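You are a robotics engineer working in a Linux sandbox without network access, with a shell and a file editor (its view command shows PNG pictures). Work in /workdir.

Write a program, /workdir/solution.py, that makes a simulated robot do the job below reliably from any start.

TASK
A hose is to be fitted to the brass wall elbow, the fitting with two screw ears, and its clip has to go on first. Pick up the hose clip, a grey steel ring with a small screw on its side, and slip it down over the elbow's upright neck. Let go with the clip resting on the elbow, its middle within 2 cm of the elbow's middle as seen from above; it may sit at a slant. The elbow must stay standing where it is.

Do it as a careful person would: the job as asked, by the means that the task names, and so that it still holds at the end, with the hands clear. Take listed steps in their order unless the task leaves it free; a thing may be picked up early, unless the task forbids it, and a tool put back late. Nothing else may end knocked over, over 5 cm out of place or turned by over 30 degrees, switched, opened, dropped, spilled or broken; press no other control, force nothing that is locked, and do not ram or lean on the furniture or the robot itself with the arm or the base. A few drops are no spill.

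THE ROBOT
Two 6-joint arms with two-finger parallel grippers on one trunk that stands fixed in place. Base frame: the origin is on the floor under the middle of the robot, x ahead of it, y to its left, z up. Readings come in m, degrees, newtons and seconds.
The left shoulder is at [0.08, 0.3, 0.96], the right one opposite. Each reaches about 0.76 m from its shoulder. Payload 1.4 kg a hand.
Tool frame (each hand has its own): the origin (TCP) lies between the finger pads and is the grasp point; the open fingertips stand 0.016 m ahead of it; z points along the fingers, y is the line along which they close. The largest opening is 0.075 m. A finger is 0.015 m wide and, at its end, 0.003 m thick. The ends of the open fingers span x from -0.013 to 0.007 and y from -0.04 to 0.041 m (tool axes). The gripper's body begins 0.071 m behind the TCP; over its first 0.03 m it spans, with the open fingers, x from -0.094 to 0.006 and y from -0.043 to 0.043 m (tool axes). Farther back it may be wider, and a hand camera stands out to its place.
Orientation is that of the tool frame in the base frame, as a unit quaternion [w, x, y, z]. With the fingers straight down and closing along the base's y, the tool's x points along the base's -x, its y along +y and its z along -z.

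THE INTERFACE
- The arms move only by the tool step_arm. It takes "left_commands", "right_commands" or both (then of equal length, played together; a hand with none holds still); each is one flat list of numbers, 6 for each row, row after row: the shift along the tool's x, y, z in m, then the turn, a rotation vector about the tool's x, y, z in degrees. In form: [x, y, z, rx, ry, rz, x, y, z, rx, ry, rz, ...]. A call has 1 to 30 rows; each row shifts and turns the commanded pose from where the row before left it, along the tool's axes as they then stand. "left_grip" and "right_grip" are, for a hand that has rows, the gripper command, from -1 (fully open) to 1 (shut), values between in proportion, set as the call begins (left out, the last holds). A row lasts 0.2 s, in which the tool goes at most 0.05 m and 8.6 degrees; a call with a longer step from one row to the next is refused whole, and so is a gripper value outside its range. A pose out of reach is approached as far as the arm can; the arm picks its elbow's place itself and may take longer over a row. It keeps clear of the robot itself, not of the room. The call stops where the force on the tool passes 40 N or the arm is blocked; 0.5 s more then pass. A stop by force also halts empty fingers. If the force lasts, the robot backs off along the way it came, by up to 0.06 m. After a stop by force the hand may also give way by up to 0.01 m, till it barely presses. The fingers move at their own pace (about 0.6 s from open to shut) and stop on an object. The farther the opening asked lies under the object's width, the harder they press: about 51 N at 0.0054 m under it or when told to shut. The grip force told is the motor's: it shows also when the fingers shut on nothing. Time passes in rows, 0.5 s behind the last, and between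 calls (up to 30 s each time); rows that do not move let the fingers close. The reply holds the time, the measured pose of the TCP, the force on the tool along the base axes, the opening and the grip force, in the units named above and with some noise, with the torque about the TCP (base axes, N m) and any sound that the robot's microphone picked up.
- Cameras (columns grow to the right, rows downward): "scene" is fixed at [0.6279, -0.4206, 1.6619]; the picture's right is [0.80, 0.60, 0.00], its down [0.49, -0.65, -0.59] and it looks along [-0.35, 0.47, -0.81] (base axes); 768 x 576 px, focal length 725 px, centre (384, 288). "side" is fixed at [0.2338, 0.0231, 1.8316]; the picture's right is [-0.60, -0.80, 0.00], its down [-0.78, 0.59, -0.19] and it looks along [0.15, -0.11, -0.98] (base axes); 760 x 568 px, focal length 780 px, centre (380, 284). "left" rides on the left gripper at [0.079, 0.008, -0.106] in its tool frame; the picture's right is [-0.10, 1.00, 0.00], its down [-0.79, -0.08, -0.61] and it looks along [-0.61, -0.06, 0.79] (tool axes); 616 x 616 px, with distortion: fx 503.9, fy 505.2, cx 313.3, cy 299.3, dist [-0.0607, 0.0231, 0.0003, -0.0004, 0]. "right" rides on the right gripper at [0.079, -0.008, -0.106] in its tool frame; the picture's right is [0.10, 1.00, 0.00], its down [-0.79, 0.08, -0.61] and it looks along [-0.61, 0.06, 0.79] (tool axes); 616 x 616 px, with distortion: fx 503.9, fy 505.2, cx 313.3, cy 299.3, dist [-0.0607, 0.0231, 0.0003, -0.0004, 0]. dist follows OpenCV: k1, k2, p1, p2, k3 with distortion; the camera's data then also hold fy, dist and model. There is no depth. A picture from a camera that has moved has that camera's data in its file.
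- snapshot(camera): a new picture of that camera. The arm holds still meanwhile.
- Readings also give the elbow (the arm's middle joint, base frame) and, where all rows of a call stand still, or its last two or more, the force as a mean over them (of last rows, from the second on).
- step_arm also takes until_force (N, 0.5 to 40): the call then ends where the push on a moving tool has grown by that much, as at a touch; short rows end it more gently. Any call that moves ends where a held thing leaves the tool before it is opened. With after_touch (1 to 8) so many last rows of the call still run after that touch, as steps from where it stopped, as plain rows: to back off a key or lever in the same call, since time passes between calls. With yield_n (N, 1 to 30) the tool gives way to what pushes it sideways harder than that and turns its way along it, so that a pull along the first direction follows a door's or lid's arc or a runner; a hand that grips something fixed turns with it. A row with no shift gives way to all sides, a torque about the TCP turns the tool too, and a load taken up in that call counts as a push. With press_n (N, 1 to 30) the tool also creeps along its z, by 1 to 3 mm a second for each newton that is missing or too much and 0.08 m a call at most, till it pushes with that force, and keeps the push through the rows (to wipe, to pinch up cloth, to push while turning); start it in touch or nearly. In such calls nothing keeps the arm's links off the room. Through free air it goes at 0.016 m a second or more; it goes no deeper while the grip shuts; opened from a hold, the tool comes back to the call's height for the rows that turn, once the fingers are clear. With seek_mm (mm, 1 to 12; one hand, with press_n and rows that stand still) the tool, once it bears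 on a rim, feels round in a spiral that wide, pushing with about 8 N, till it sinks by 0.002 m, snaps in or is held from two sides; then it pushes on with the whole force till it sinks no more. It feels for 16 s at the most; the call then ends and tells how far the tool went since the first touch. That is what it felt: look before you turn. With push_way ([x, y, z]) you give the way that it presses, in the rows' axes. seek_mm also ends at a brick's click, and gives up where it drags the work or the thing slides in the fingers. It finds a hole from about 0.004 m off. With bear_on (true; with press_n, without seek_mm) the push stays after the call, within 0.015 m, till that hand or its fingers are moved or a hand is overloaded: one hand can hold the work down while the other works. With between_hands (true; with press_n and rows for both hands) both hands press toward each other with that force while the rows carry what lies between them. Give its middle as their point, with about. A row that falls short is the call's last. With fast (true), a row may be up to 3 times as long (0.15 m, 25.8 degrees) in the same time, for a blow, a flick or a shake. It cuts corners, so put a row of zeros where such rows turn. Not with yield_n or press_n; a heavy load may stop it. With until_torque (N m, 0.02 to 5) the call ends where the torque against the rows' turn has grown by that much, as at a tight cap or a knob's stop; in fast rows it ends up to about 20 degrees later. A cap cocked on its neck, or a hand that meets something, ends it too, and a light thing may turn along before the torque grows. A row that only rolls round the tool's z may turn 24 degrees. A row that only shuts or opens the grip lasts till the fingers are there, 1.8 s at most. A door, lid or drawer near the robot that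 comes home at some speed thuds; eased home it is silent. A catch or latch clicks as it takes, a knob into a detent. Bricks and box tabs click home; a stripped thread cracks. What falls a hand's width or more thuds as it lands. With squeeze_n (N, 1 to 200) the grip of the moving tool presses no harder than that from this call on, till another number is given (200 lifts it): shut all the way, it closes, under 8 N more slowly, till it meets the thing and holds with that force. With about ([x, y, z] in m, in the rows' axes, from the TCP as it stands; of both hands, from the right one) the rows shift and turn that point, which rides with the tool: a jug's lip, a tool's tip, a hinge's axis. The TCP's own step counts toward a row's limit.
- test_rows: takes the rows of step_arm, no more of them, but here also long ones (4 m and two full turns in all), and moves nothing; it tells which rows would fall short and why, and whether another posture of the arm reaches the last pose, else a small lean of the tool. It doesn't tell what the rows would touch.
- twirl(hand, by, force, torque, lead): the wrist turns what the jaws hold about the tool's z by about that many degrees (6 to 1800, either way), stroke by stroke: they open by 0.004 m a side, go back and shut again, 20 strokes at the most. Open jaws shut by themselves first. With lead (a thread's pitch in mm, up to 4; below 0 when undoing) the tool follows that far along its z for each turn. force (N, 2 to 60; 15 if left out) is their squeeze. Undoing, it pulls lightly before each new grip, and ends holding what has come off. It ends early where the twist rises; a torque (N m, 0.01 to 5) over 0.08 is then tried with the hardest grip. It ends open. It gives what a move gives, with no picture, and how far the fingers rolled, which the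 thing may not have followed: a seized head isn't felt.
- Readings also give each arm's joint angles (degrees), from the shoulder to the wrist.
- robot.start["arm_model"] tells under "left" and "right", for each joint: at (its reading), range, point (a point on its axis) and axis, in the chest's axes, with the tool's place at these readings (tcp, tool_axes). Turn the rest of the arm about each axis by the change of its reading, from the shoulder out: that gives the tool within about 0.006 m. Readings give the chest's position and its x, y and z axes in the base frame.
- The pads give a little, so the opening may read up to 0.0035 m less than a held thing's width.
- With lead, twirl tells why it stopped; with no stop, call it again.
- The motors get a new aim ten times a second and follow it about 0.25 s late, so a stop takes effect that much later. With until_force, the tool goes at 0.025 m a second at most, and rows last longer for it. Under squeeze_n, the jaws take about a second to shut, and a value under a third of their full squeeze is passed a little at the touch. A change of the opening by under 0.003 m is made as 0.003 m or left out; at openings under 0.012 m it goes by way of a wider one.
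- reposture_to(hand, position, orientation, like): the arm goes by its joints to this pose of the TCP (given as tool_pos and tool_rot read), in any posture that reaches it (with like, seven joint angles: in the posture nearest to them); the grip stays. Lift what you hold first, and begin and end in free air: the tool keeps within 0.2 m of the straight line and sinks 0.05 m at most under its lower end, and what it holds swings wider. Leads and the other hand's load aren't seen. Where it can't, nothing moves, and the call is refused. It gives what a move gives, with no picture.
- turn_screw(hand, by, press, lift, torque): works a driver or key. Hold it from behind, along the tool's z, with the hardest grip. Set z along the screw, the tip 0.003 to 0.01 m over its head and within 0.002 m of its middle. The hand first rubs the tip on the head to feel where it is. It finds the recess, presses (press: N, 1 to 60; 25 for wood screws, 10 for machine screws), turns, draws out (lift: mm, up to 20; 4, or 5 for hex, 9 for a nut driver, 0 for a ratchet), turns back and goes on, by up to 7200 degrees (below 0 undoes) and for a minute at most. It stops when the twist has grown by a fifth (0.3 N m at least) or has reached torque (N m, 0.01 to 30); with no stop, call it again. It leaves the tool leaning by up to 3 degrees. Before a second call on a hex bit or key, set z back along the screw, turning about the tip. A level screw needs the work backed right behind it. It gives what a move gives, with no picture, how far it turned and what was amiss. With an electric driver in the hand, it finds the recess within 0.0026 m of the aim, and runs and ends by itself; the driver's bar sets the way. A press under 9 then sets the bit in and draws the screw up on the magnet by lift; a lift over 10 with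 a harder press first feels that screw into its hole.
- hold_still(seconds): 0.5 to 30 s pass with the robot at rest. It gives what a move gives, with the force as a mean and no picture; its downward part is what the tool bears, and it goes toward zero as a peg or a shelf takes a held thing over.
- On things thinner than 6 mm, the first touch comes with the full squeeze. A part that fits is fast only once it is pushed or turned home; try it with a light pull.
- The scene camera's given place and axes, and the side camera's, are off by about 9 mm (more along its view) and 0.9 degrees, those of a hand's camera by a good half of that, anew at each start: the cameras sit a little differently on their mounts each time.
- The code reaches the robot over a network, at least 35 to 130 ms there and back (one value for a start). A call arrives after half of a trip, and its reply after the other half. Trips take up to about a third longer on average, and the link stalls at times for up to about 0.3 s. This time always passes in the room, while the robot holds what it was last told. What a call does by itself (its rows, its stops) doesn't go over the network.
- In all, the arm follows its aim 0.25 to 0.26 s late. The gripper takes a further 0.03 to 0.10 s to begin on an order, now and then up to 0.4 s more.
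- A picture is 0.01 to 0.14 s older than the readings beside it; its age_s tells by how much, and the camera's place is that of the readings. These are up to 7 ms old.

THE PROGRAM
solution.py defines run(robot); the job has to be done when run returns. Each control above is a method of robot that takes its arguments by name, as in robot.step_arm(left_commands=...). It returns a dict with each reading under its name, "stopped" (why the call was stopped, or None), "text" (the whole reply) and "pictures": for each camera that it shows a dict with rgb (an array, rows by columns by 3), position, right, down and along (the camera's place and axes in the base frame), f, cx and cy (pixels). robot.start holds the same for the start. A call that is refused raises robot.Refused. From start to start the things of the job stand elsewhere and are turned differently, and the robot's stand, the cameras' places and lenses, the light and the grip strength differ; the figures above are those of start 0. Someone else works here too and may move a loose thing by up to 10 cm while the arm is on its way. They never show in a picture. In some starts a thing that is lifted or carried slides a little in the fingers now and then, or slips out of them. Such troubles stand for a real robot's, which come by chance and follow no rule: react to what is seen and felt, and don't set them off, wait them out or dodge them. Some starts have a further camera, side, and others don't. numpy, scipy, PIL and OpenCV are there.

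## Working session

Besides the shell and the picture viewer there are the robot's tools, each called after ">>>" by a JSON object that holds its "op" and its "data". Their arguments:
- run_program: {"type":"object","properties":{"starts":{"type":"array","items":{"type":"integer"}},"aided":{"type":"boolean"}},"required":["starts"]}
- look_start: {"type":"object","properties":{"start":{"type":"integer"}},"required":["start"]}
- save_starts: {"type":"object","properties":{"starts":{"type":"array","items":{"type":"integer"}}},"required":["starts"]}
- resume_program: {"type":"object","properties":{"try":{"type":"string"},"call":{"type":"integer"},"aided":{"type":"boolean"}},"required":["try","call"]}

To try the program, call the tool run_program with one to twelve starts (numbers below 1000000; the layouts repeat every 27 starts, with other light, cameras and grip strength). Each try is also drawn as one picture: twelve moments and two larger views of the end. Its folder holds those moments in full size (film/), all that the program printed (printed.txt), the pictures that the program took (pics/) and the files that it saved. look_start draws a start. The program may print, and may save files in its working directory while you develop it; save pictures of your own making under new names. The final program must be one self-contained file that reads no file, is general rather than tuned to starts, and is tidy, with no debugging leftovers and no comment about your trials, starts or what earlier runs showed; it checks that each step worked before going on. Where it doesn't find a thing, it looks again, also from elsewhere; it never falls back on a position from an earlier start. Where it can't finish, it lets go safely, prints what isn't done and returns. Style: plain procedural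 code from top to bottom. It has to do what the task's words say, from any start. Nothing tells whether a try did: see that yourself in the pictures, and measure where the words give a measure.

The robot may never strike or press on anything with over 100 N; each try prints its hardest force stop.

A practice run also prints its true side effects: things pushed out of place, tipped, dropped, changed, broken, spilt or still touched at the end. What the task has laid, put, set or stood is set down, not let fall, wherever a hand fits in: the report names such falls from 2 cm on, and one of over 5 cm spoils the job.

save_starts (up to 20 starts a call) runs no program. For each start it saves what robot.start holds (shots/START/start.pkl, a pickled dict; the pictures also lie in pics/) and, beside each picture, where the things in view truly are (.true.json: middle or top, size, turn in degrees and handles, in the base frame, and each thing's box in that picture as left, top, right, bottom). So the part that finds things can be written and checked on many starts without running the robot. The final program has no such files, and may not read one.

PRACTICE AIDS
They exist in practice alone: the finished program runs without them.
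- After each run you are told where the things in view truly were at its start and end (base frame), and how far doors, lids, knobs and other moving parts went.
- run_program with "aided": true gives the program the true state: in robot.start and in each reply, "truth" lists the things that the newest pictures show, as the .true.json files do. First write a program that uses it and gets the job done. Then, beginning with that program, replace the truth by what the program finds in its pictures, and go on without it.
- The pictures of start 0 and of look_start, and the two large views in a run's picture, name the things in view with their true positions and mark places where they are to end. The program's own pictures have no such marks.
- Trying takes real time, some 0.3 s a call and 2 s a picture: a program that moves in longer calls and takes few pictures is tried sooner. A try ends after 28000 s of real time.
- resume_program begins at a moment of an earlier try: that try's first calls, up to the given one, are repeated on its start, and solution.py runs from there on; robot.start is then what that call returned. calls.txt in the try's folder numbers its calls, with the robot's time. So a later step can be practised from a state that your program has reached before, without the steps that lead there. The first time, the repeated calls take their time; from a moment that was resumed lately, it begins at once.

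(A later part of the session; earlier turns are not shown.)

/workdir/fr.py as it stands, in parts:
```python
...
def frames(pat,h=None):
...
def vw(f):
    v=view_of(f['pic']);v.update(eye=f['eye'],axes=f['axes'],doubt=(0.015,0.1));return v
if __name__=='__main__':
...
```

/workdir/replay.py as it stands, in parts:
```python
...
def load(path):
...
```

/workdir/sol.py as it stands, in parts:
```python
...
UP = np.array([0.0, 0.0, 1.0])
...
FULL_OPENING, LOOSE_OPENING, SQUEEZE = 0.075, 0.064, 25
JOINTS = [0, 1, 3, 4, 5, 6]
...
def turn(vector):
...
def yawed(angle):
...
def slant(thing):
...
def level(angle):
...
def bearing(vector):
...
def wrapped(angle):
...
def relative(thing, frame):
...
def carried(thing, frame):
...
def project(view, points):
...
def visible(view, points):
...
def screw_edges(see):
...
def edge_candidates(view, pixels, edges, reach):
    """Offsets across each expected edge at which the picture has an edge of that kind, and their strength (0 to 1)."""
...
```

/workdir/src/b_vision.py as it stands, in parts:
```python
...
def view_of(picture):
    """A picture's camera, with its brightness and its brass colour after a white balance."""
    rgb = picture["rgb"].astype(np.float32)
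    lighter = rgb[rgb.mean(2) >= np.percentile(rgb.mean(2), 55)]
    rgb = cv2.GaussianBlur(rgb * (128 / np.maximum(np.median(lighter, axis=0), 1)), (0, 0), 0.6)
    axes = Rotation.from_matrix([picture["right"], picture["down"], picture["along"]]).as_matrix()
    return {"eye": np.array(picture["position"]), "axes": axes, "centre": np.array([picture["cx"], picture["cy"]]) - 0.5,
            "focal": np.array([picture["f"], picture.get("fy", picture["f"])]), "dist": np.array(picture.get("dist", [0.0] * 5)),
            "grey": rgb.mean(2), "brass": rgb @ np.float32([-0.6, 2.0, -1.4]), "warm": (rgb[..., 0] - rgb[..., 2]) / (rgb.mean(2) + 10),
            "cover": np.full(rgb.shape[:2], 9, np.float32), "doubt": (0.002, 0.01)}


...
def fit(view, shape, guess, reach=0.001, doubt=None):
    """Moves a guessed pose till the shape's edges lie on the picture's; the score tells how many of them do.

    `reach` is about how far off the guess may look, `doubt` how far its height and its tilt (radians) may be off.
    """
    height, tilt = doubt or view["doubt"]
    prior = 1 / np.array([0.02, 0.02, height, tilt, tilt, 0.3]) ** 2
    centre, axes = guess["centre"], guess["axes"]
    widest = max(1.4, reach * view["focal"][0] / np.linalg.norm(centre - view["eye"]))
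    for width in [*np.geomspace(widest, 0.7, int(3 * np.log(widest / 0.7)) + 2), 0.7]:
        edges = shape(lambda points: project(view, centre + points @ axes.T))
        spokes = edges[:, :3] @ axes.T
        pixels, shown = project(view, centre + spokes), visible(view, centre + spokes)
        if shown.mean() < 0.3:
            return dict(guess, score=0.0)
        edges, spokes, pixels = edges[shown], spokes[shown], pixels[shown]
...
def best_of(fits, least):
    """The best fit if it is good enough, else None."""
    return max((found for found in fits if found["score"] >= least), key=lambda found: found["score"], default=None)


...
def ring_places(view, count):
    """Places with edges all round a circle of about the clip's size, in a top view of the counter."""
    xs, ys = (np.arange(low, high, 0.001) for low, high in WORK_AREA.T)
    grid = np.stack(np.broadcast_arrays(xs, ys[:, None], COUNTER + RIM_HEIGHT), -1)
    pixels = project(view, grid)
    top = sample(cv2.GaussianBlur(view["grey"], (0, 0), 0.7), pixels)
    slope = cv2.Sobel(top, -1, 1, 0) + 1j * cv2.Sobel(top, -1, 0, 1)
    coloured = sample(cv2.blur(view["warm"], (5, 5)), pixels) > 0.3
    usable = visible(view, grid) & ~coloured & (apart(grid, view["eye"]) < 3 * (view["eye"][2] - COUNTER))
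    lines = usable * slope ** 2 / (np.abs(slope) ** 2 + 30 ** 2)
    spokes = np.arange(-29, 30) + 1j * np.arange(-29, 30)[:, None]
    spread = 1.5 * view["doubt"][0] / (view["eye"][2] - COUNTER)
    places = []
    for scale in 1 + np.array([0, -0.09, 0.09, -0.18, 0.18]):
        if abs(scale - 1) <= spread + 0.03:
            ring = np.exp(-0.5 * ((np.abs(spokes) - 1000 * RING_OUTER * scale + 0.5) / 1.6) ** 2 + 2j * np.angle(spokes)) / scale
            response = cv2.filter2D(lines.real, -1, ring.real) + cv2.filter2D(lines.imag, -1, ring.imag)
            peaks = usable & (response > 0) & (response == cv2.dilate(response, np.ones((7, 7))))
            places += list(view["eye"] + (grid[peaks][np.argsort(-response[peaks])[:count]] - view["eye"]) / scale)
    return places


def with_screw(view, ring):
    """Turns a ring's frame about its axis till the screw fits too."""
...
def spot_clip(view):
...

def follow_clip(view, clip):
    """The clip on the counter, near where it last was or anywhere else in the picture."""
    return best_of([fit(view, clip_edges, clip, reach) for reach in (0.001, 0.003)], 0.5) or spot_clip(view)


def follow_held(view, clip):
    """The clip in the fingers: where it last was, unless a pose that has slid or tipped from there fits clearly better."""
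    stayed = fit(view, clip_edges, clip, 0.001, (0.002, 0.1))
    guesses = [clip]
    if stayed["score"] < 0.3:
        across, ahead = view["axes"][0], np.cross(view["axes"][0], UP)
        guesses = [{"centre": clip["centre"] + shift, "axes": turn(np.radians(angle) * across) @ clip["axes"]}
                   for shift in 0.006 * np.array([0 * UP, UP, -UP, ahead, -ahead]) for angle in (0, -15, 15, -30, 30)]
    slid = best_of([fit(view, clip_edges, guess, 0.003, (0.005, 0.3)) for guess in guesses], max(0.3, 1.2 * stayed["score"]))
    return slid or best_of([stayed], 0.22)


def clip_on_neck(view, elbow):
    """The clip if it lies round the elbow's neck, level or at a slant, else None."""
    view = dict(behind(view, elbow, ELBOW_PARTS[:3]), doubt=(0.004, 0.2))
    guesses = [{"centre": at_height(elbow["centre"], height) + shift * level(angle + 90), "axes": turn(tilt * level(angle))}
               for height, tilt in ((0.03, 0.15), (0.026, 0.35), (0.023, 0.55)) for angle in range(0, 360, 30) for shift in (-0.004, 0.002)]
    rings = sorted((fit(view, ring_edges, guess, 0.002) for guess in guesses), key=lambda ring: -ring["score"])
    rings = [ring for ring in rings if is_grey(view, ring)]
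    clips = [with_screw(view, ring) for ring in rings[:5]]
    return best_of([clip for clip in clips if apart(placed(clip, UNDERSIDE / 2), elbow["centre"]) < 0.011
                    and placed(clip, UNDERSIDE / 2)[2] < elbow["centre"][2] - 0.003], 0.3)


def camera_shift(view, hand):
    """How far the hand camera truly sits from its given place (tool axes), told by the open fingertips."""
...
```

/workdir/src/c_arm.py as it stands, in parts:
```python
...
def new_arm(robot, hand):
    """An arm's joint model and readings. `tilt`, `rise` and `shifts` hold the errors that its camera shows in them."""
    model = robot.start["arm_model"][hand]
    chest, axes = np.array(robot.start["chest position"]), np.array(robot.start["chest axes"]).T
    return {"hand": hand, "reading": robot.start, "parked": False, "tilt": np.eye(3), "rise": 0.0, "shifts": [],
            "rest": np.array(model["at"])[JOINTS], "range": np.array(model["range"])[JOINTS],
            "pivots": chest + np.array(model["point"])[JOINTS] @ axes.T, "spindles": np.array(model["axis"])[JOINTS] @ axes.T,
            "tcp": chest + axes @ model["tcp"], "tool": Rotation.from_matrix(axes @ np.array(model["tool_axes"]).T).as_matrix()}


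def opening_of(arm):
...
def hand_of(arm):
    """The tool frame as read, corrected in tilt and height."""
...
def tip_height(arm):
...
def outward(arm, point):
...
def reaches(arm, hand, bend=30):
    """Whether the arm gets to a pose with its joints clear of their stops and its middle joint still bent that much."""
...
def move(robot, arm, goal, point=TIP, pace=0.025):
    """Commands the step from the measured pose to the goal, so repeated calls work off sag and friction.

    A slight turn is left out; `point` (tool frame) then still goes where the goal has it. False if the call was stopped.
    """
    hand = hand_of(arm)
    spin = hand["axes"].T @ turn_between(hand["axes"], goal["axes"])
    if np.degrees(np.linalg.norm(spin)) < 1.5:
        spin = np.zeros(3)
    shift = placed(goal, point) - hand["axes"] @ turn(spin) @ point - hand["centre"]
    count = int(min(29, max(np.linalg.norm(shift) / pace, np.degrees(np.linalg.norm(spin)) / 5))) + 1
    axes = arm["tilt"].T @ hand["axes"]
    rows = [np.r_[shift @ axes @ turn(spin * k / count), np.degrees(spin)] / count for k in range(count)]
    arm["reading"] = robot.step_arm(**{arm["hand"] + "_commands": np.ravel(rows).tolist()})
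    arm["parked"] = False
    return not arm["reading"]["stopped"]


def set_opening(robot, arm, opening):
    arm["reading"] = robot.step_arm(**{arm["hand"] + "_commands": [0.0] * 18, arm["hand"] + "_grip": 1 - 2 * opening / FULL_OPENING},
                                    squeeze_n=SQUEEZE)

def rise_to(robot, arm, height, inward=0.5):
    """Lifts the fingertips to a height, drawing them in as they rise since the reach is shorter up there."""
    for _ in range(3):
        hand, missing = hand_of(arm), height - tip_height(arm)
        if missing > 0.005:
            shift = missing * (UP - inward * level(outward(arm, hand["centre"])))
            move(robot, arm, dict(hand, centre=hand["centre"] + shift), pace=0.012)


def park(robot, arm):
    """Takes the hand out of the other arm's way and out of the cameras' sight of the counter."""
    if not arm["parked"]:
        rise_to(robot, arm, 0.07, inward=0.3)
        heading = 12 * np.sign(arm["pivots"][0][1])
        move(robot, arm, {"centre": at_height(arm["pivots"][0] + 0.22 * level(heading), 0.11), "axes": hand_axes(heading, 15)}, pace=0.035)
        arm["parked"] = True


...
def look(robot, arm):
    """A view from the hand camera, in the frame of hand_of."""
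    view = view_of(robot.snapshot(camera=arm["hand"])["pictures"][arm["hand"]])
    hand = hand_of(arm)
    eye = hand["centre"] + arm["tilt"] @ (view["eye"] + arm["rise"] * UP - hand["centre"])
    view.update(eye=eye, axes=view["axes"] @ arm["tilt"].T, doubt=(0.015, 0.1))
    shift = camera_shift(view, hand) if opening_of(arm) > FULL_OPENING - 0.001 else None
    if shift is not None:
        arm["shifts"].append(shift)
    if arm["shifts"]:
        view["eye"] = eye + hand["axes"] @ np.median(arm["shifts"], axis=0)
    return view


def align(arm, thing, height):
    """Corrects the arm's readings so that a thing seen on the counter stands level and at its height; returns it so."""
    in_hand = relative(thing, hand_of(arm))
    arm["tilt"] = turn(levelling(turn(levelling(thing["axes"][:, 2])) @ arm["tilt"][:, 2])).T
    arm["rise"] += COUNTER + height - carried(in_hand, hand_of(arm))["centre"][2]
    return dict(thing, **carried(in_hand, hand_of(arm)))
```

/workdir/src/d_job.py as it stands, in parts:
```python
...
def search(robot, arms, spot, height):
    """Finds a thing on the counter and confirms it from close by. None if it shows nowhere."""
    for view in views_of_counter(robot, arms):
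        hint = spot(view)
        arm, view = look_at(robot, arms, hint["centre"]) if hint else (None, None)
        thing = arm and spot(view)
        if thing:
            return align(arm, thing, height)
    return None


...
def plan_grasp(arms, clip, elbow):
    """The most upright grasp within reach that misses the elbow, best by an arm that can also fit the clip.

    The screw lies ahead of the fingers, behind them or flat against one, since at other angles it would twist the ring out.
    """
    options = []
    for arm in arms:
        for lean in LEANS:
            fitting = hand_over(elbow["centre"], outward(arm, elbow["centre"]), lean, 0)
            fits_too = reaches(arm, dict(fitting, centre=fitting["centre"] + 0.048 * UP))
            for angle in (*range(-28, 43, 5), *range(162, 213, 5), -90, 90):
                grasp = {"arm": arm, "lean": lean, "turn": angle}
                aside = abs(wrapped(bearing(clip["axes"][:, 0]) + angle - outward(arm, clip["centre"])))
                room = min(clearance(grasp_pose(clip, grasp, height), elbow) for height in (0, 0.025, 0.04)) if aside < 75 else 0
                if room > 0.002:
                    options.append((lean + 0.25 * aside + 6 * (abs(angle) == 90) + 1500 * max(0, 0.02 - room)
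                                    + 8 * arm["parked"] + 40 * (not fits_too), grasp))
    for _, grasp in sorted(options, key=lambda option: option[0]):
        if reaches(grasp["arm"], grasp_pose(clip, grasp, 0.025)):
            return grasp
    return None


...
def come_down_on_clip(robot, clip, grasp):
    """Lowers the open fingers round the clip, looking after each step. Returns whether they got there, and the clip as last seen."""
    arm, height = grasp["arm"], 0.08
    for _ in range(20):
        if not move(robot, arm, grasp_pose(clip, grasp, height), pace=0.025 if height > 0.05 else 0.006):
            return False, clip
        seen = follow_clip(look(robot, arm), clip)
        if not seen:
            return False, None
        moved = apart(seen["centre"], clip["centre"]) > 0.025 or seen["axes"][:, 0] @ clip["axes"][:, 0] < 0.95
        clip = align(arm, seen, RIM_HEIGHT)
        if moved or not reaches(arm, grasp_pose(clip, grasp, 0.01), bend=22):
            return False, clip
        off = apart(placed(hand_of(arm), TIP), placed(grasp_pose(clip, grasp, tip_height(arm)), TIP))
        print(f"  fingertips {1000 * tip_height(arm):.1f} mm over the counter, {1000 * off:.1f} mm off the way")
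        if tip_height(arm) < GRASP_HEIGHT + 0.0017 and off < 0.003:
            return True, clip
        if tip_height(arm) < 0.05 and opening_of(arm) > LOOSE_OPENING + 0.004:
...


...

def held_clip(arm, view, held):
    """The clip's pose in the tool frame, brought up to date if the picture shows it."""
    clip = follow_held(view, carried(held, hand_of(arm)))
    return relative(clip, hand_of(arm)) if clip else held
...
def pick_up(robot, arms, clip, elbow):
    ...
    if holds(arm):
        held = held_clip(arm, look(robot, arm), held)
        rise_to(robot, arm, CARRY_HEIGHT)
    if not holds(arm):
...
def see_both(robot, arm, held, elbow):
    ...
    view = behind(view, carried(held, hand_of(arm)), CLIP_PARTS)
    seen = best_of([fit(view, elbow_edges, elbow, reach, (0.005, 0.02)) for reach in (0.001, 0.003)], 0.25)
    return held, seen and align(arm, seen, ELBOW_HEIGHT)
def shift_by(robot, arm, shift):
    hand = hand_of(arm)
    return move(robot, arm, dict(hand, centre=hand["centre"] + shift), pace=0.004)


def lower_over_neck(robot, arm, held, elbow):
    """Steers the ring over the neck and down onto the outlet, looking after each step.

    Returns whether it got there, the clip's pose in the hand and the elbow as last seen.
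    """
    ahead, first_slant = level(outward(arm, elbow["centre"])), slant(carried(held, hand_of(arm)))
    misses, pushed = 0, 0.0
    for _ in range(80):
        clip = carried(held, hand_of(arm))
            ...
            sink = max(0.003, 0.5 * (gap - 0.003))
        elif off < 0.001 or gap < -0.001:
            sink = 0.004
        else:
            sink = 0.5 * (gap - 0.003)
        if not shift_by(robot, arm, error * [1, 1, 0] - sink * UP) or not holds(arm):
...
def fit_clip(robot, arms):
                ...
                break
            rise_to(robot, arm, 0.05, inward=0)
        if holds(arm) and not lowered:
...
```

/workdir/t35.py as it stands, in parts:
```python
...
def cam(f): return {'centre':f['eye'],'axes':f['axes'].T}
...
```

```bash
cd /workdir && python - <<'E'
import re
s=open('src/b_vision.py').read()
s=s.replace('''"doubt": (0.002, 0.01)}''','''"doubt": (0.02, 0.002, 0.01, 0.3)}''')
s=s.replace('''    `reach` is about how far off the guess may look, `doubt` how far its height and its tilt (radians) may be off.
    """
    height, tilt = doubt or view["doubt"]
    prior = 1 / np.array([0.02, 0.02, height, tilt, tilt, 0.3]) ** 2
''','''    `reach` is about how far off the guess may look, `doubt` how far its place, height, tilt and spin (radians) may be off.
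    """
    prior = 1 / np.repeat(doubt or view["doubt"], [2, 1, 2, 1]) ** 2
''')
s=s.replace('spread = 1.5 * view["doubt"][0]','spread = 1.5 * view["doubt"][1]')
s=s.replace('doubt=(0.004, 0.2))','doubt=(0.02, 0.004, 0.2, 0.3))')
s=s.replace('0.001, (0.002, 0.1))','0.001, (0.02, 0.002, 0.1, 0.3))').replace('0.003, (0.005, 0.3))','0.003, (0.02, 0.005, 0.3, 0.3))')
open('src/b_vision.py','w').write(s)
s=open('src/c_arm.py').read()
s=s.replace('doubt=(0.015, 0.1))','doubt=(0.02, 0.015, 0.1, 0.3))')
open('src/c_arm.py','w').write(s)
s=open('src/d_job.py').read()
s=s.replace('reach, (0.005, 0.02))','reach, (0.02, 0.005, 0.02, 0.3))')
open('src/d_job.py','w').write(s)
s=open('fr.py').read()
s=s.replace('doubt=(0.015,0.1)','doubt=(0.02,0.015,0.1,0.3)')
open('fr.py','w').write(s)
E
./build.sh; cat > t36.py <<'E'
from t35 import *
from multiprocessing import Pool
def groups_of(d):
    F=list(frames(d));groups=[]
    for k,f in enumerate(F):
        if f['h']=='follow_held' and f['res']:
            if F[k-1]['h']!='follow_held': groups.append([[x for x in F[:k] if x['h']=='follow_clip'][-1]])
            groups[-1].append(f)
    return [G[:16] for G in groups if len(G)>=6]
def job(d):
    out=[]
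    for G in groups_of(d):
        R=[relative(f['res'],cam(f)) for f in G];D=np.array([np.linalg.norm(r['centre']) for r in R]);m=np.median(D[1:])
        V=[vw(f) for f in G]
        out.append(f"{d[5:]:12s} old   {(D[1:]-m)*1e3}")
        first=max([G[1]['res'],with_screw(V[1],G[1]['res'])],key=lambda c:c['score'])
        for sig,adv in ((.00015,1.15),):
            held=relative(first,cam(G[1]));o=[np.linalg.norm(held['centre'])];tag='';rs=[]
            for f,v in zip(G[2:],V[2:]):
                g=carried(held,cam(f))
                st=fit(v,clip_edges,g,0,(sig,sig,.005,.01))
                sl=max([fit(v,clip_edges,g,r,(.005,.005,.3,.3)) for r in (.001,.003)],key=lambda c:c['score'])
                rs.append(sl['score']/st['score'])
                use=sl if sl['score']>max(.3,adv*st['score']) else st
                held=relative(use,cam(f));o.append(np.linalg.norm(held['centre']))
            out.append(f"{'':12s} {sig*1e3:.2f}  {(np.array(o)-m)*1e3} jumps {[(k+1,round(float(r),2)) for k,r in enumerate(rs) if r>1.07]}")
    return '\n'.join(out)
if __name__=='__main__':
    for r in Pool(2).imap(job,sorted(glob.glob(sys.argv[1]))): print(r)
E
OMP_NUM_THREADS=1 python t36.py 'runs/01[23]_*'
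```

```text
012_start10  old   [-0.2  0.1  0.5  0.6 -1.6 -0.0  0.7 -0.0 -0.2  0.0]
             0.15  [-0.2 -0.1 -0.0 -0.1 -0.2 -0.2 -0.2 -0.3 -0.2 -0.2] jumps []
012_start11  old   [-1.2 -1.2  0.5  0.6 -1.8  0.0  1.2  1.7  0.8 -0.7  0.5  0.0 -0.6 -0.7 -1.3]
             0.15  [-1.3 -1.3 -1.3 -1.4 -1.5 -1.5 -1.5 -1.5 -1.5 -1.5 -1.6 -1.6 -1.7 -1.7 -1.6] jumps []
012_start12  old   [-0.7  0.5  0.5  0.1 -0.2  0.0 -0.0 -0.0]
             0.15  [-0.7 -0.5 -0.4 -0.3 -0.3 -0.2 -0.2 -0.3] jumps []
012_start13  old   [-0.1  0.2 -0.0 -0.1 -0.2 -0.2  0.0  0.2  0.3  0.4]
             0.15  [-0.1 -0.0 -0.0 -0.0 -0.1 -0.1 -0.1  0.0  0.2  0.2] jumps []
012_start14  old   [-0.3 -0.4 -0.1 -0.2 -0.3 -0.0  0.0  0.0  0.2  0.1  0.2  0.7]
             0.15  [-0.3 -0.3 -0.2 -0.2 -0.2 -0.3 -0.3 -0.3 -0.3 -0.3 -0.2 -0.1] jumps []
012_start4   old   [-0.1  0.1 -0.2 -0.1 -0.3  0.0 -0.0 -0.0  0.1  0.0  0.1  0.1]
             0.15  [-0.1 -0.1 -0.1 -0.1 -0.1 -0.1 -0.1 -0.1 -0.1 -0.0 -0.0 -0.0] jumps []
012_start6   old   [-0.9 -0.8 -0.8 -0.9  1.1  0.0  0.2 -0.0  0.1 -0.1  1.5  0.8]
             0.15  [-0.9 -0.9 -0.8 -0.9 -0.9 -0.8 -0.8 -0.8 -0.8 -0.8 -0.7 -0.7] jumps [(2, 1.79)]
012_start7   old   [ 0.0  0.1 -0.1 -0.2 -0.0 -0.0 -0.2 -0.4  0.1 -0.1  0.0  0.3  0.2  1.9]
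             0.15  [ 0.0  0.1  0.0  0.0 -0.0 -0.1 -0.1 -0.2 -0.1 -0.1 -0.1  0.1  0.1  0.1] jumps []
012_start8   old   [-4.1 -2.8 -0.1  0.0 -0.2  0.1  0.3  1.7  4.0]
             0.15  [-4.1 -3.6 -0.1 -0.1 -0.1 -0.0  0.1  0.1  0.1] jumps [(2, 1.91), (8, 1.08)]
012_start9   old   [ 0.0  0.3  0.0 -0.3  0.4  0.2  0.2  0.2  0.2 -0.1 -0.1 -0.2 -0.2 -0.3 -0.2]
             0.15  [ 0.0  0.1  0.1 -0.0 -0.0 -0.1 -0.1 -0.1 -0.1 -0.1 -0.1 -0.1 -0.2 -0.2 -0.2] jumps []

013_start16  old   [-0.2  0.6  0.5  0.0 -9.2  1.5 -1.1 -1.7 -1.2 -0.3  1.6  2.1  1.8  2.1 -0.4]
             0.15  [ 1.4  1.4  1.5  1.6  1.6  1.8  1.9  2.1  2.1  2.1  2.1  2.1  2.1  2.2  2.2] jumps []
013_start17  old   [-0.0  0.3  0.4  0.4 -0.1 -0.0  0.0 -0.1  0.3 -0.3 -0.1  0.1  0.9]
             0.15  [-0.0 -0.0 -0.0 -0.0 -0.0 -0.0 -0.0 -0.0 -0.1 -0.1 -0.1 -0.1 -0.1] jumps []
013_start18  old   [ 0.1 -0.2 -0.2 -0.3 -0.2 -0.2 -0.1  0.1  0.1 -0.0  0.2  0.2  0.0  0.0  0.1]
             0.15  [ 0.1  0.0 -0.0 -0.1 -0.1 -0.1 -0.1 -0.1 -0.0 -0.0  0.0  0.0  0.0  0.0  0.0] jumps []
013_start19  old   [-0.3 -0.0  0.0  0.0 -0.1  0.1  0.0 -0.2 -0.0 -0.1  0.0  0.0]
             0.15  [-0.4 -0.3 -0.2 -0.2 -0.2 -0.2 -0.1 -0.2 -0.2 -0.2 -0.2 -0.2] jumps []
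013_start20  old   [-0.4  0.3 -0.3 -0.4 -0.2 -0.1  0.0  0.1  0.0  0.0  0.1  0.1 -0.2  0.2 -0.0]
             0.15  [-0.4 -0.2 -0.2 -0.2 -0.2 -0.2 -0.1 -0.1 -0.1 -0.1 -0.1 -0.1  0.0  0.1  0.1] jumps []
013_start21  old   [-0.4  0.2 -0.2 -0.0  0.0 -0.0 -0.1  0.1  0.2  0.1]
             0.15  [-0.4 -0.2 -0.2 -0.2 -0.2 -0.1 -0.1 -0.1 -0.0  0.1] jumps []
013_start22  old   [-0.4 -0.3  0.0 -0.3 -0.2 -0.0 -0.0 -0.1  1.7  1.2  1.9  2.1  0.6  2.4]
             0.15  [-0.4 -0.4 -0.3 -0.3 -0.2 -0.2 -0.2 -0.1 -0.1 -0.1 -0.2 -0.2 -0.2 -0.2] jumps []
013_start23  old   [ 0.6 -0.6 -1.2 -1.4 -1.1 -1.0  2.3  2.5  3.1  2.9]
             0.15  [ 0.6  0.6  0.3  0.0 -0.2 -0.3 -0.5 -0.5 -0.7  2.8] jumps [(7, 1.1), (8, 1.1), (9, 1.16)]
013_start24  old   [ 0.0 -4.0 -3.8 -3.8 -3.6 -4.3 -3.5  0.8  0.9  0.9  1.3  1.2  1.4]
             0.15  [ 0.0 -0.0  0.0  0.1  0.1  0.2  0.2  0.3  0.3  0.4  0.5  0.6  0.7] jumps []
013_start25  old   [-0.2  0.1  0.0  0.0 -0.0 -0.1  0.0  0.1  0.0 -0.0 -0.1 -0.0]
             0.15  [-0.2 -0.1 -0.1 -0.0 -0.0 -0.0  0.0  0.0  0.0  0.1 -0.0 -0.0] jumps []
013_start26  old   [-0.2 -0.9 -2.6  0.2 -0.1 -1.4 -0.9 -0.0  0.1  0.0  0.0  0.0  0.3  0.5  0.3]
             0.15  [-0.1 -0.2 -0.2 -0.2 -0.2 -0.2 -0.1 -0.1 -0.1 -0.0 -0.0 -0.0 -0.0  0.0  0.1] jumps []
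```

```bash
cd /workdir && cat > t37.py <<'E'
from fr import *
from multiprocessing import Pool
import sol
def supports(view,ring,mirror=False):
    out=[]
    for a in range(0,360,3):
        axes=ring['axes']@yawed(a)@np.diag([1,-1 if mirror else 1,1])
        edges = screw_edges(lambda points: project(view, ring["centre"] + points @ axes.T))
        points = ring["centre"] + edges[:, :3] @ axes.T
        offsets, strength = edge_candidates(view, project(view, points), edges, 4)
        out.append((visible(view, points) * (strength ** 2 * np.exp(-0.5 * (offsets / 1.8) ** 2)).max(1)).sum() / (len(edges) + 10))
    return np.array(out)
def job(d):
    out=[]
    F=[f for f in frames(d) if f['h']!='follow_held' and f['res'] and 'clip' in f['T']]
    seen=set()
    for f in F[:30]:
        if f['i'] in seen: continue
        seen.add(f['i'])
        v=vw(f);r=f['res'];s=supports(v,r);m=supports(v,r,True);b=bearing(r['axes'][:,0]);to=r['centre']-v['eye']
        out.append((d[5:],f['i'],f['h'],np.degrees(np.arcsin(-to[2]/np.linalg.norm(to))),wrapped(f['T']['screw']-bearing(to)),wrapped(b-f['T']['screw']),wrapped(b+3*s.argmax()-f['T']['screw']),s.max(),s[0],m.max(),wrapped(b+3*m.argmax()-f['T']['screw']),r['score']))
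    return out
if __name__=='__main__':
    R=list(Pool(2).imap(job,sorted(glob.glob(sys.argv[1]))));pickle.dump(R,open('yaw.pkl','wb'))
    for o in R:
        if o: print(o[0][0],f'rel {o[-1][4]:.0f}',' '.join(f"{'*'*(x[2]=='spot_clip')}{x[3]:.0f}:{x[5]:.0f}/{x[6]:.0f}" for x in o[:16]))
    A=np.array([x[3:] for o in R for x in o])
    for lo,hi in((0,15),(15,25),(25,35),(35,90)):
        B=A[(A[:,0]>=lo)&(A[:,0]<hi)];print(lo,hi,len(B),'search wrong',np.mean(np.abs(B[:,3])>12).round(2),'mirror/true',np.percentile(B[:,6]/B[:,4],[50,90,99]).round(2),'score',np.percentile(B[:,8],[0,5,50]).round(2))
E
time OMP_NUM_THREADS=1 python t37.py 'runs/01[23]_*'
```

```text
012_start10 rel -169 *47:4/4 44:5/5 43:5/5 39:5/5 37:5/5 35:5/5 33:4/4 33:4/4
012_start11 rel -36 *36:-2/-2 *25:2/-1 26:-2/-2 24:-2/-2 22:-1/-1 *17:-3/-3 *17:-3/-3 *17:-3/-3 *14:2/-1
012_start12 rel -166 *44:-0/-0 *39:-0/-0 38:0/0 37:0/0 35:1/1 35:1/1 29:0/0
012_start13 rel 86 *47:2/2 34:2/2 *40:2/2 33:3/3 31:2/2 30:2/2 28:2/2 27:3/3 23:2/2 23:2/2 21:2/2 21:2/2 20:2/2 20:2/2
012_start14 rel 86 *41:1/1 32:1/1 33:1/1 30:1/1 28:1/1 25:1/1 22:0/0
012_start4 rel 93 *36:-1/-1 24:-1/-1 26:-0/-0 23:-0/-0 21:-0/-0 17:0/0 17:0/0 16:0/0 16:0/0 14:-0/-0
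012_start6 rel 6 *44:1/1 39:1/1 42:1/1 38:1/1 36:1/1 31:1/1 32:1/1 32:1/1 30:1/1 *48:1/1 44:1/1 41:1/1 41:1/1 37:1/1 35:1/1 35:1/1
012_start7 rel -92 *45:-3/-3 45:-3/-3 42:-3/-3 42:-3/-3 39:-3/-3 37:-2/-2 35:-2/-2 34:-2/-2
012_start8 rel -47 *35:3/3 *35:-1/-1 30:-1/-1 30:-2/-2 28:-2/-2 25:-1/-1 23:-1/-1 21:-1/-1 19:-0/-0 *47:0/0 43:-0/-0 41:0/0 39:0/0 38:0/0 38:0/0 36:0/0
012_start9 rel 94 *43:2/2 43:1/1 39:1/1 40:1/1 40:1/1 37:1/1 36:1/1 33:1/1 32:1/1 31:1/1
013_start15 rel -180 *35:-5/-5 *19:-4/-4 *20:-4/-4 *18:-3/-3 *16:-3/-3 13:-3/-3 *32:-6/-6 *20:-4/-4 *21:-3/-3 *18:-3/-3 *17:-3/-3 13:-3/-3 *32:-5/-5 *21:-4/-4 *21:-3/-3 *19:-3/-3
013_start16 rel 81 *34:0/0 31:1/1 *33:-1/-1 28:-6/-6 29:-0/-0 27:-1/-1 23:-6/-3 18:-8/-2 16:-36/-3 34:-36/-0 31:-41/-2 29:-39/-0 28:-29/-2 25:-27/-0 24:-36/-3 21:-40/-1
013_start17 rel -95 *47:-3/-3 45:-4/-4 *42:-3/-3 *46:-3/-3 44:-3/-3 41:-3/-3 38:-3/-3 37:-3/-3 37:-2/-2 33:-2/-2 33:-2/-2
013_start18 rel 5 *40:-1/-1 35:-1/-1 34:-1/-1 35:-2/-2 32:-1/-1 31:-2/-2 26:-2/-2
013_start19 rel 93 *44:-4/-4 45:-4/-4 44:-4/-4 43:-4/-4 42:-4/-4 41:-4/-4 37:-4/-4 37:-4/-4 36:-4/-4 35:-4/-4
013_start20 rel -165 *48:-1/-1 46:-1/-1 44:-0/-0 *29:-0/-0 47:-1/-1 46:-1/-1 43:-1/-1 42:-0/-0 40:-1/-1 37:-1/-1 36:-1/-1 36:-1/-1
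013_start21 rel -161 *44:1/1 36:1/1 34:1/1 31:2/2 29:2/2 26:2/2 26:2/2 24:2/2
013_start22 rel -50 *47:1/1 48:1/1 44:1/1 42:1/1 41:1/1 38:1/1 37:2/2 36:2/2 35:1/1
013_start23 rel 141 *44:3/3 43:3/3 41:3/3 40:3/3 39:3/3 34:4/4 33:4/4 31:4/4 *45:3/3 43:3/3 *59:4/4 44:4/4 42:4/4 40:4/4 38:4/4 34:4/4
013_start24 rel 145 *38:2/2 *27:1/1 *28:1/1 25:1/1 23:1/1 20:1/1 *15:1/1 *16:1/1 *16:1/1 *14:1/1
013_start25 rel -88 *48:2/2 47:3/3 44:3/3 43:3/3 41:4/4 38:4/4 36:4/4
013_start26 rel -168 *42:-0/-0 *28:0/0 25:0/0 23:-0/-0 22:-0/-0 *24:0/0 19:0/0 *18:-0/-0 13:0/0
0 15 7 search wrong 0.0 mirror/true [0.89 1.   1.11] score [0.47 0.47 0.5 ]
15 25 58 search wrong 0.0 mirror/true [0.88 1.07 1.13] score [0.42 0.45 0.56]
25 35 76 search wrong 0.0 mirror/true [0.85 0.96 1.02] score [0.45 0.49 0.67]
35 90 111 search wrong 0.0 mirror/true [0.84 0.92 0.96] score [0.47 0.56 0.72]
real	0m37.779s
user	1m13.331s
sys	0m0.527s
```

```bash
cd /workdir && python - <<'E'
import pickle,numpy as np
R=pickle.load(open('yaw.pkl','rb'))
for o in R:
    if o: print(o[0][0],f'rel {o[-1][4]:.0f}',' '.join(f"{x[10]-x[6]:.0f}" for x in o[:16]))
E
```

```text
012_start10 rel -169 0 0 0 0 0 0 0 0
012_start11 rel -36 0 0 0 0 3 0 3 3 0
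012_start12 rel -166 0 0 0 0 0 0 0
012_start13 rel 86 0 0 -3 0 0 3 6 3 3 6 3 6 0 0
012_start14 rel 86 0 0 3 0 -3 0 6
012_start4 rel 93 0 3 3 0 0 0 0 0 0 0
012_start6 rel 6 15 15 0 0 0 0 0 0 0 0 15 15 0 0 0 0
012_start7 rel -92 0 0 0 0 0 0 0 0
012_start8 rel -47 12 0 0 0 0 0 0 0 0 15 0 0 0 0 0 0
012_start9 rel 94 0 0 3 0 -3 3 3 3 3 3
013_start15 rel -180 0 0 0 0 0 0 0 0 0 0 0 0 0 0 0 0
013_start16 rel 81 15 15 0 3 0 0 15 12 0 0 3 0 3 0 3 0
013_start17 rel -95 0 0 0 0 3 0 3 3 0 3 0
013_start18 rel 5 0 0 0 0 0 0 0
013_start19 rel 93 0 0 0 0 0 0 3 3 3 3
013_start20 rel -165 0 0 0 0 0 0 0 0 0 0 0 0
013_start21 rel -161 0 0 0 0 0 0 3 3
013_start22 rel -50 0 0 0 0 0 0 0 0 0
013_start23 rel 141 0 0 0 0 0 0 0 0 0 3 0 0 0 0 0 0
013_start24 rel 145 0 0 0 0 0 0 3 3 3 3
013_start25 rel -88 0 0 0 0 0 0 0
013_start26 rel -168 0 0 0 0 0 0 0 0 0
```

```bash
cd /workdir && python - <<'E'
s=open('src/b_vision.py').read()
a=s.index('def follow_clip');b=s.index('def clip_on_neck')
s=s[:a]+'''def follow_clip(view, clip):
    """The clip on the counter, near where it last was or anywhere else in the picture."""
    fits = [fit(view, clip_edges, clip, reach) for reach in (0.001, 0.003)]
    near = with_screw(view, best_of(fits, 0))
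    return best_of([near], 0.5) or best_of([near, spot_clip(view)], 0.36)


def follow_held(view, clip, margin=1.2):
    """The clip in the fingers: where it last was, unless a pose that has slid or tipped fits better by a margin."""
    stayed = fit(view, clip_edges, clip, 0, (0.0002, 0.0002, 0.005, 0.01))
    shifts, angles = [0 * UP], [0]
    if stayed["score"] < 0.3:
        across = view["axes"][0]
        shifts, angles = shifts + [0.006 * way for axis in (UP, np.cross(across, UP)) for way in (axis, -axis)], [0, -15, 15, -30, 30]
    guesses = [{"centre": clip["centre"] + shift, "axes": turn(np.radians(angle) * view["axes"][0]) @ clip["axes"]}
               for shift in shifts for angle in angles]
    slid = best_of([fit(view, clip_edges, guess, reach, (0.005, 0.005, 0.3, 0.3)) for guess in guesses for reach in (0.001, 0.003)], 0)
    return best_of([slid, with_screw(view, slid)], max(0.3, margin * stayed["score"])) or best_of([stayed], 0.22)


'''+s[b:]
s=s.replace('''if found["score"] >= least), key''','''if found and found["score"] >= least), key''')
open('src/b_vision.py','w').write(s)

s=open('src/c_arm.py').read()
s=s.replace('''    return {"hand": hand, "reading": robot.start, "parked": False, "tilt": np.eye(3), "rise": 0.0, "shifts": [],
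            "rest": np.array(model["at"])[JOINTS], "range": np.array(model["range"])[JOINTS],
            "pivots": chest + np.array(model["point"])[JOINTS] @ axes.T, "spindles": np.array(model["axis"])[JOINTS] @ axes.T,
            "tcp": chest + axes @ model["tcp"], "tool": Rotation.from_matrix(axes @ np.array(model["tool_axes"]).T).as_matrix()}
''','''    arm = {"hand": hand, "reading": robot.start, "parked": False, "tilt": np.eye(3), "rise": 0.0, "shifts": [],
           "rest": np.array(model["at"])[JOINTS], "range": np.array(model["range"])[JOINTS],
           "pivots": chest + np.array(model["point"])[JOINTS] @ axes.T, "spindles": np.array(model["axis"])[JOINTS] @ axes.T,
           "tcp": chest + axes @ model["tcp"], "tool": Rotation.from_matrix(axes @ np.array(model["tool_axes"]).T).as_matrix()}
    view = view_of(robot.start["pictures"][hand])
    return dict(arm, camera=relative({"centre": view["eye"], "axes": view["axes"].T}, hand_of(arm)))
''')
s=s.replace('''    arm["parked"] = False
    return not arm["reading"]["stopped"]
''','''    arm["parked"] = False
    if arm["reading"]["stopped"]:
        arm["reading"] = robot.hold_still(seconds=1.5)
        return False
    return True
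''')
a=s.index('def rise_to');b=s.index('def park')
s=s[:a]+'''def rise_to(robot, arm, height):
    """Lifts the fingertips to a height, drawing them in as far as the shorter reach up there demands."""
    for _ in range(3):
        hand, missing = hand_of(arm), height - tip_height(arm)
        if missing > 0.005:
            back = -level(outward(arm, hand["centre"]))
            goals = [dict(hand, centre=hand["centre"] + missing * (UP + share * back)) for share in (0, 0.2, 0.4, 0.6)]
            move(robot, arm, next((goal for goal in goals if reaches(arm, goal, bend=36)), goals[-1]), pace=0.012)


'''+s[b:]
s=s.replace('rise_to(robot, arm, 0.07, inward=0.3)','rise_to(robot, arm, 0.07)')
a=s.index('    hand = hand_of(arm)\n    eye = ');b=s.index('def align')
s=s[:a]+'''    hand = hand_of(arm)
    camera = carried(arm["camera"], hand)
    view.update(eye=camera["centre"], axes=camera["axes"].T, doubt=(0.02, 0.015, 0.1, 0.3))
    shift = camera_shift(view, hand) if opening_of(arm) > FULL_OPENING - 0.001 else None
    if shift is not None:
        arm["shifts"].append(shift)
    if arm["shifts"]:
        view["eye"] = view["eye"] + hand["axes"] @ np.median(arm["shifts"], axis=0)
    return view


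'''+s[b:]
open('src/c_arm.py','w').write(s)

s=open('src/d_job.py').read()
s=s.replace('rise_to(robot, arm, 0.05, inward=0)','rise_to(robot, arm, 0.05)')
s=s.replace('''def held_clip(arm, view, held):''','''def held_clip(arm, view, held, margin=1.2):''').replace('follow_held(view, carried(held, hand_of(arm)))','follow_held(view, carried(held, hand_of(arm)), margin)')
s=s.replace('''        held = held_clip(arm, look(robot, arm), held)
        rise_to''','''        held = held_clip(arm, look(robot, arm), held, margin=0.9)
        rise_to''')
s=s.replace('''        elif off < 0.001 or gap < -0.001:
            sink = 0.004
        else:
            sink = 0.5 * (gap - 0.003)''','''        elif off < 0.001 or (gap < -0.001 and off < 0.002):
            sink = 0.004
        else:
            sink = 0.5 * (gap - 0.004)''')
s=s.replace('''options.append((lean + 0.25 * aside + 6 * (abs(angle) == 90) + 1500 * max(0, 0.02 - room)
                                    + 8 * arm["parked"] + 40 * (not fits_too), grasp))''','''options.append((lean + max(0, lean - 37) + 0.25 * aside + 4 * (abs(angle) == 90) + 1500 * max(0, 0.02 - room)
                                    + 4 * arm["parked"] + 50 * (not fits_too), grasp))''')
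s=s.replace('''        if thing:
            return align''','''        if thing and slant(thing) < 12:
            return align''')
s=s.replace('''        if not seen:
            return False, None
        moved''','''        if not seen or slant(seen) > 12:
            return False, None
        moved''')
open('src/d_job.py','w').write(s)
s=open('src/b_vision.py').read()
s=s.replace('def follow_held(view, clip, margin=1.2):','def follow_held(view, clip, margin):')
s=s.replace('''        across = view["axes"][0]
        shifts, angles = shifts + [0.006 * way for axis in (UP, np.cross(across, UP)) for way in (axis, -axis)], [0, -15, 15, -30, 30]
''','''        shifts += [way * axis for axis in (UP, np.cross(view["axes"][0], UP)) for way in (0.006, -0.006)]
        angles += [-15, 15, -30, 30]
''')
open('src/b_vision.py','w').write(s)
E
./build.sh; python -c "import sol"
```

```text
(no output)
```

>>> {"op": "run_program", "data": {"starts": [15,16,23,0,1,2,3,5], "aided": true}}

```text
start 15: the program ran to its end; ended at 113 s after 65 calls; force stops 0; side effects: none; picture: runs/015_start15/film.png
truly, at the start (base frame, m): hose clip middle [0.573, -0.066, 0.906], turned -130.0 degrees; round brass wall elbow middle [0.498, 0.077, 0.917], turned 46.0 degrees; left door of the right cupboard middle [0.429, -0.201, 0.505], turned to 0.0 degrees (shut 0.0, open 108.0); right door of the left cupboard middle [0.429, 0.201, 0.505], turned to 0.0 degrees (shut 0.0, open 108.0); tee bin middle [0.735, 0.425, 0.926], turned -90.0 degrees; short copper tube middle [0.516, -0.695, 0.912], turned -92.0 degrees; copper coupling middle [0.725, -0.144, 0.909], turned -90.0 degrees; copper coupling middle [0.701, -0.088, 0.909], turned -67.0 degrees
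truly, at the end (base frame, m): hose clip middle [0.492, 0.078, 0.917], turned -84.0 degrees; round brass wall elbow middle [0.499, 0.077, 0.917], turned 45.0 degrees; short copper tube middle [0.516, -0.695, 0.912], turned -92.0 degrees; short copper tube middle [0.488, -0.73, 0.912], turned -88.0 degrees
truly, parts that move: left door of the right cupboard turns from 0 (shut) to 108 (open) degrees: 0 at the start, 0 to 0 on the way, 0 at the end; right door of the left cupboard turns from 0 (shut) to 108 (open) degrees: 0 at the start, 0 to 0 on the way, 0 at the end
[10] Reaching for the clip at [ 0.575 -0.081] with the right | [15] The way down to the clip was broken off. | [16] Reaching for the clip at [ 0.58  -0.104] with the right | [64] The clip rests round the neck, 3 mm off its middle. 0.3 | [65] Done.

start 16: the program ran to its end; ended at 249 s after 160 calls; force stops 0; side effects: none; picture: runs/015_start16/film.png
truly, at the start (base frame, m): hose clip middle [0.567, -0.044, 0.906], turned 75.0 degrees; round brass wall elbow middle [0.623, 0.172, 0.917], turned 69.0 degrees; right door of the left cupboard middle [0.429, 0.251, 0.505], turned to 0.0 degrees (shut 0.0, open 108.0); tube tray middle [0.53, -0.66, 0.911], turned -90.0 degrees; left door of the right cupboard middle [0.429, -0.151, 0.505], turned to 0.0 degrees (shut 0.0, open 108.0); scale power key middle [0.735, -0.38, 0.947], slid to -0.0 (shut 0.0, open 0.002); long copper tube middle [0.572, -0.66, 0.912], turned -90.0 degrees
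truly, at the end (base frame, m): hose clip middle [0.626, 0.171, 0.92], turned 65.0 degrees; round brass wall elbow middle [0.625, 0.172, 0.917], turned 65.0 degrees; short copper tube middle [0.516, -0.645, 0.912], turned -92.0 degrees; short copper tube middle [0.488, -0.68, 0.912], turned -88.0 degrees; tube tray middle [0.53, -0.66, 0.911], turned -90.0 degrees; long copper tube middle [0.544, -0.666, 0.912], turned -89.0 degrees; long copper tube middle [0.572, -0.66, 0.912], turned -90.0 degrees
truly, parts that move: right door of the left cupboard turns from 0 (shut) to 108 (open) degrees: 0 at the start, 0 to 0 on the way, 0 at the end; left door of the right cupboard turns from 0 (shut) to 108 (open) degrees: 0 at the start, 0 to 0 on the way, 0 at the end; scale power key slides from 0 (shut) to 2 (open) mm: -0 at the start, -0 to -0 on the way, -0 at the end; tare key slides from 0 (shut) to 2 (open) mm: -0 at the start, -0 to -0 on the way, -0 at the end
[10] Reaching for the clip at [ 0.562 -0.041] with the left  | [119] Reaching for the clip at [0.563 0.165] with the left h | [159] The clip rests round the neck, 3 mm off its middle. 0. | [160] Done.

start 23: the program ran to its end; ended at 85 s after 50 calls; force stops 0; side effects: none; picture: runs/015_start23/film.png
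truly, at the start (base frame, m): hose clip middle [0.559, -0.213, 0.906], turned 10.0 degrees; round brass wall elbow middle [0.433, 0.047, 0.917], turned 132.0 degrees; left door of the right cupboard middle [0.429, -0.201, 0.505], turned to 0.0 degrees (shut 0.0, open 108.0); right door of the left cupboard middle [0.429, 0.201, 0.505], turned to 0.0 degrees (shut 0.0, open 108.0); copper coupling middle [0.725, -0.144, 0.909], turned -90.0 degrees; copper coupling middle [0.701, -0.088, 0.909], turned -67.0 degrees; tee bin middle [0.735, 0.425, 0.926], turned -90.0 degrees
truly, at the end (base frame, m): hose clip middle [0.434, 0.041, 0.917], turned 29.0 degrees; round brass wall elbow middle [0.433, 0.047, 0.917], turned 132.0 degrees; short copper tube middle [0.516, -0.695, 0.912], turned -92.0 degrees
truly, parts that move: left door of the right cupboard turns from 0 (shut) to 108 (open) degrees: 0 at the start, 0 to 0 on the way, 0 at the end; right door of the left cupboard turns from 0 (shut) to 108 (open) degrees: 0 at the start, 0 to 0 on the way, 0 at the end
[11] Reaching for the clip at [ 0.557 -0.199] with the right | [49] The clip rests round the neck, 1 mm off its middle. 0.4 | [50] Done.

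start 0: the program ran to its end; ended at 97 s after 67 calls; force stops 0; side effects: none; picture: runs/015_start0/film.png
truly, at the start (base frame, m): hose clip middle [0.489, -0.164, 0.906], turned -37.0 degrees; round brass wall elbow middle [0.446, 0.045, 0.917], turned 90.0 degrees; left door of the right cupboard middle [0.429, -0.201, 0.505], turned to 0.0 degrees (shut 0.0, open 108.0); right door of the left cupboard middle [0.429, 0.201, 0.505], turned to 0.0 degrees (shut 0.0, open 108.0); copper coupling middle [0.725, -0.144, 0.909], turned -90.0 degrees; copper coupling middle [0.701, -0.088, 0.909], turned -67.0 degrees
truly, at the end (base frame, m): hose clip middle [0.441, 0.04, 0.917], turned -28.0 degrees; round brass wall elbow middle [0.446, 0.045, 0.917], turned 90.0 degrees
truly, parts that move: left door of the right cupboard turns from 0 (shut) to 108 (open) degrees: 0 at the start, 0 to 0 on the way, 0 at the end; right door of the left cupboard turns from 0 (shut) to 108 (open) degrees: 0 at the start, 0 to 0 on the way, 0 at the end
[11] Reaching for the clip at [ 0.495 -0.154] with the right | [65] The clip rests round the neck, 3 mm off its middle. 0.5 | [67] Done.

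start 1: the program ran to its end; ended at 94 s after 70 calls; force stops 0; side effects: none; picture: runs/015_start1/film.png
truly, at the start (base frame, m): hose clip middle [0.551, 0.003, 0.906], turned -51.0 degrees; round brass wall elbow middle [0.501, 0.218, 0.917], turned -44.0 degrees; left door of the right cupboard middle [0.429, -0.201, 0.505], turned to 0.0 degrees (shut 0.0, open 108.0); right door of the left cupboard middle [0.429, 0.201, 0.505], turned to 0.0 degrees (shut 0.0, open 108.0); copper coupling middle [0.725, -0.144, 0.909], turned -90.0 degrees; tee bin middle [0.735, 0.425, 0.926], turned -90.0 degrees; copper coupling middle [0.701, -0.088, 0.909], turned -67.0 degrees
truly, at the end (base frame, m): hose clip middle [0.503, 0.216, 0.92], turned -3.0 degrees; round brass wall elbow middle [0.501, 0.218, 0.917], turned -44.0 degrees
truly, parts that move: left door of the right cupboard turns from 0 (shut) to 108 (open) degrees: 0 at the start, 0 to 0 on the way, 0 at the end; right door of the left cupboard turns from 0 (shut) to 108 (open) degrees: 0 at the start, 0 to 0 on the way, 0 at the end; scale power key slides from 0 (shut) to 2 (open) mm: -0 at the start, -0 to -0 on the way, -0 at the end
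[10] Reaching for the clip at [0.557 0.011] with the left ha | [69] The clip rests round the neck, 4 mm off its middle. 0.3 | [70] Done.

start 2: the program ran to its end; ended at 85 s after 64 calls; force stops 0; side effects: none; picture: runs/015_start2/film.png
truly, at the start (base frame, m): hose clip middle [0.538, 0.034, 0.906], turned 168.0 degrees; round brass wall elbow middle [0.556, 0.17, 0.917], turned 163.0 degrees; right door of the left cupboard middle [0.429, 0.251, 0.505], turned to 0.0 degrees (shut 0.0, open 108.0); left door of the right cupboard middle [0.429, -0.151, 0.505], turned to 0.0 degrees (shut 0.0, open 108.0); scale power key middle [0.735, -0.38, 0.947], slid to -0.0 (shut 0.0, open 0.002)
truly, at the end (base frame, m): hose clip middle [0.556, 0.171, 0.92], turned 158.0 degrees; round brass wall elbow middle [0.556, 0.17, 0.917], turned 163.0 degrees; short copper tube middle [0.516, -0.645, 0.912], turned -92.0 degrees; short copper tube middle [0.488, -0.68, 0.912], turned -88.0 degrees; tube tray middle [0.53, -0.66, 0.911], turned -90.0 degrees
truly, parts that move: right door of the left cupboard turns from 0 (shut) to 108 (open) degrees: 0 at the start, 0 to 0 on the way, 0 at the end; left door of the right cupboard turns from 0 (shut) to 108 (open) degrees: 0 at the start, 0 to 0 on the way, 0 at the end; scale power key slides from 0 (shut) to 2 (open) mm: -0 at the start, -0 to -0 on the way, -0 at the end
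[11] Reaching for the clip at [0.535 0.025] with the left ha | [63] The clip rests round the neck, 2 mm off its middle. 0.4 | [64] Done.

start 3: the program ran to its end; ended at 87 s after 61 calls; force stops 0; side effects: none; picture: runs/015_start3/film.png
truly, at the start (base frame, m): hose clip middle [0.472, 0.122, 0.906], turned -79.0 degrees; round brass wall elbow middle [0.617, 0.194, 0.917], turned -7.0 degrees; right door of the left cupboard middle [0.429, 0.251, 0.505], turned to 0.0 degrees (shut 0.0, open 108.0); left door of the right cupboard middle [0.429, -0.151, 0.505], turned to 0.0 degrees (shut 0.0, open 108.0); tube tray middle [0.53, -0.66, 0.911], turned -90.0 degrees; scale power key middle [0.735, -0.38, 0.947], slid to -0.0 (shut 0.0, open 0.002)
truly, at the end (base frame, m): hose clip middle [0.614, 0.197, 0.919], turned -83.0 degrees; round brass wall elbow middle [0.617, 0.194, 0.917], turned -7.0 degrees; short copper tube middle [0.516, -0.645, 0.912], turned -92.0 degrees; short copper tube middle [0.488, -0.68, 0.912], turned -88.0 degrees; tube tray middle [0.53, -0.66, 0.911], turned -90.0 degrees; long copper tube middle [0.544, -0.666, 0.912], turned -89.0 degrees
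truly, parts that move: right door of the left cupboard turns from 0 (shut) to 108 (open) degrees: 0 at the start, 0 to 0 on the way, 0 at the end; left door of the right cupboard turns from 0 (shut) to 108 (open) degrees: 0 at the start, 0 to 0 on the way, 0 at the end; scale power key slides from 0 (shut) to 2 (open) mm: -0 at the start, -0 to -0 on the way, -0 at the end
[10] Reaching for the clip at [0.481 0.117] with the left ha | [60] The clip rests round the neck, 2 mm off its middle. 0.6 | [61] Done.

start 5: the program ran to its end; ended at 146 s after 89 calls; force stops 0; side effects: none; picture: runs/015_start5/film.png
truly, at the start (base frame, m): hose clip middle [0.653, -0.308, 0.906], turned -169.0 degrees; round brass wall elbow middle [0.591, -0.084, 0.917], turned -114.0 degrees; left door of the right cupboard middle [0.479, -0.201, 0.505], turned to 0.0 degrees (shut 0.0, open 108.0); right door of the left cupboard middle [0.479, 0.201, 0.505], turned to 0.0 degrees (shut 0.0, open 108.0); tee bin middle [0.785, 0.425, 0.926], turned -90.0 degrees; copper coupling middle [0.775, -0.144, 0.909], turned -90.0 degrees; scale power key middle [0.785, -0.43, 0.947], slid to -0.0 (shut 0.0, open 0.002); copper coupling middle [0.751, -0.088, 0.909], turned -67.0 degrees; copper coupling middle [0.773, -0.12, 0.909], turned 178.0 degrees; copper coupling middle [0.739, -0.053, 0.909], turned -113.0 degrees; copper coupling middle [0.81, -0.194, 0.909], turned -93.0 degrees; copper coupling middle [0.774, -0.097, 0.909], turned -90.0 degrees; copper coupling middle [0.797, -0.147, 0.909], turned -71.0 degrees; tare key middle [0.785, -0.475, 0.947], slid to -0.0 (shut 0.0, open 0.002); copper coupling middle [0.757, -0.059, 0.909], turned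 -111.0 degrees; copper slip coupling middle [0.819, -0.167, 0.909], turned -163.0 degrees
truly, at the end (base frame, m): hose clip middle [0.593, -0.082, 0.92], turned -159.0 degrees; round brass wall elbow middle [0.591, -0.084, 0.917], turned -113.0 degrees
truly, parts that move: left door of the right cupboard turns from 0 (shut) to 108 (open) degrees: 0 at the start, 0 to 0 on the way, 0 at the end; right door of the left cupboard turns from 0 (shut) to 108 (open) degrees: 0 at the start, 0 to 0 on the way, 0 at the end; scale power key slides from 0 (shut) to 2 (open) mm: -0 at the start, -0 to -0 on the way, -0 at the end; tare key slides from 0 (shut) to 2 (open) mm: -0 at the start, -0 to -0 on the way, -0 at the end; sample key slides from 0 (shut) to 2 (open) mm: -0 at the start, -0 to -0 on the way, -0 at the end; bath start key slides from 0 (shut) to 2 (open) mm: -0 at the start, -0 to -0 on the way, -0 at the end
[12] Reaching for the clip at [ 0.661 -0.32 ] with the right | [88] The clip rests round the neck, 4 mm off its middle. 0.4 | [89] Done.
```

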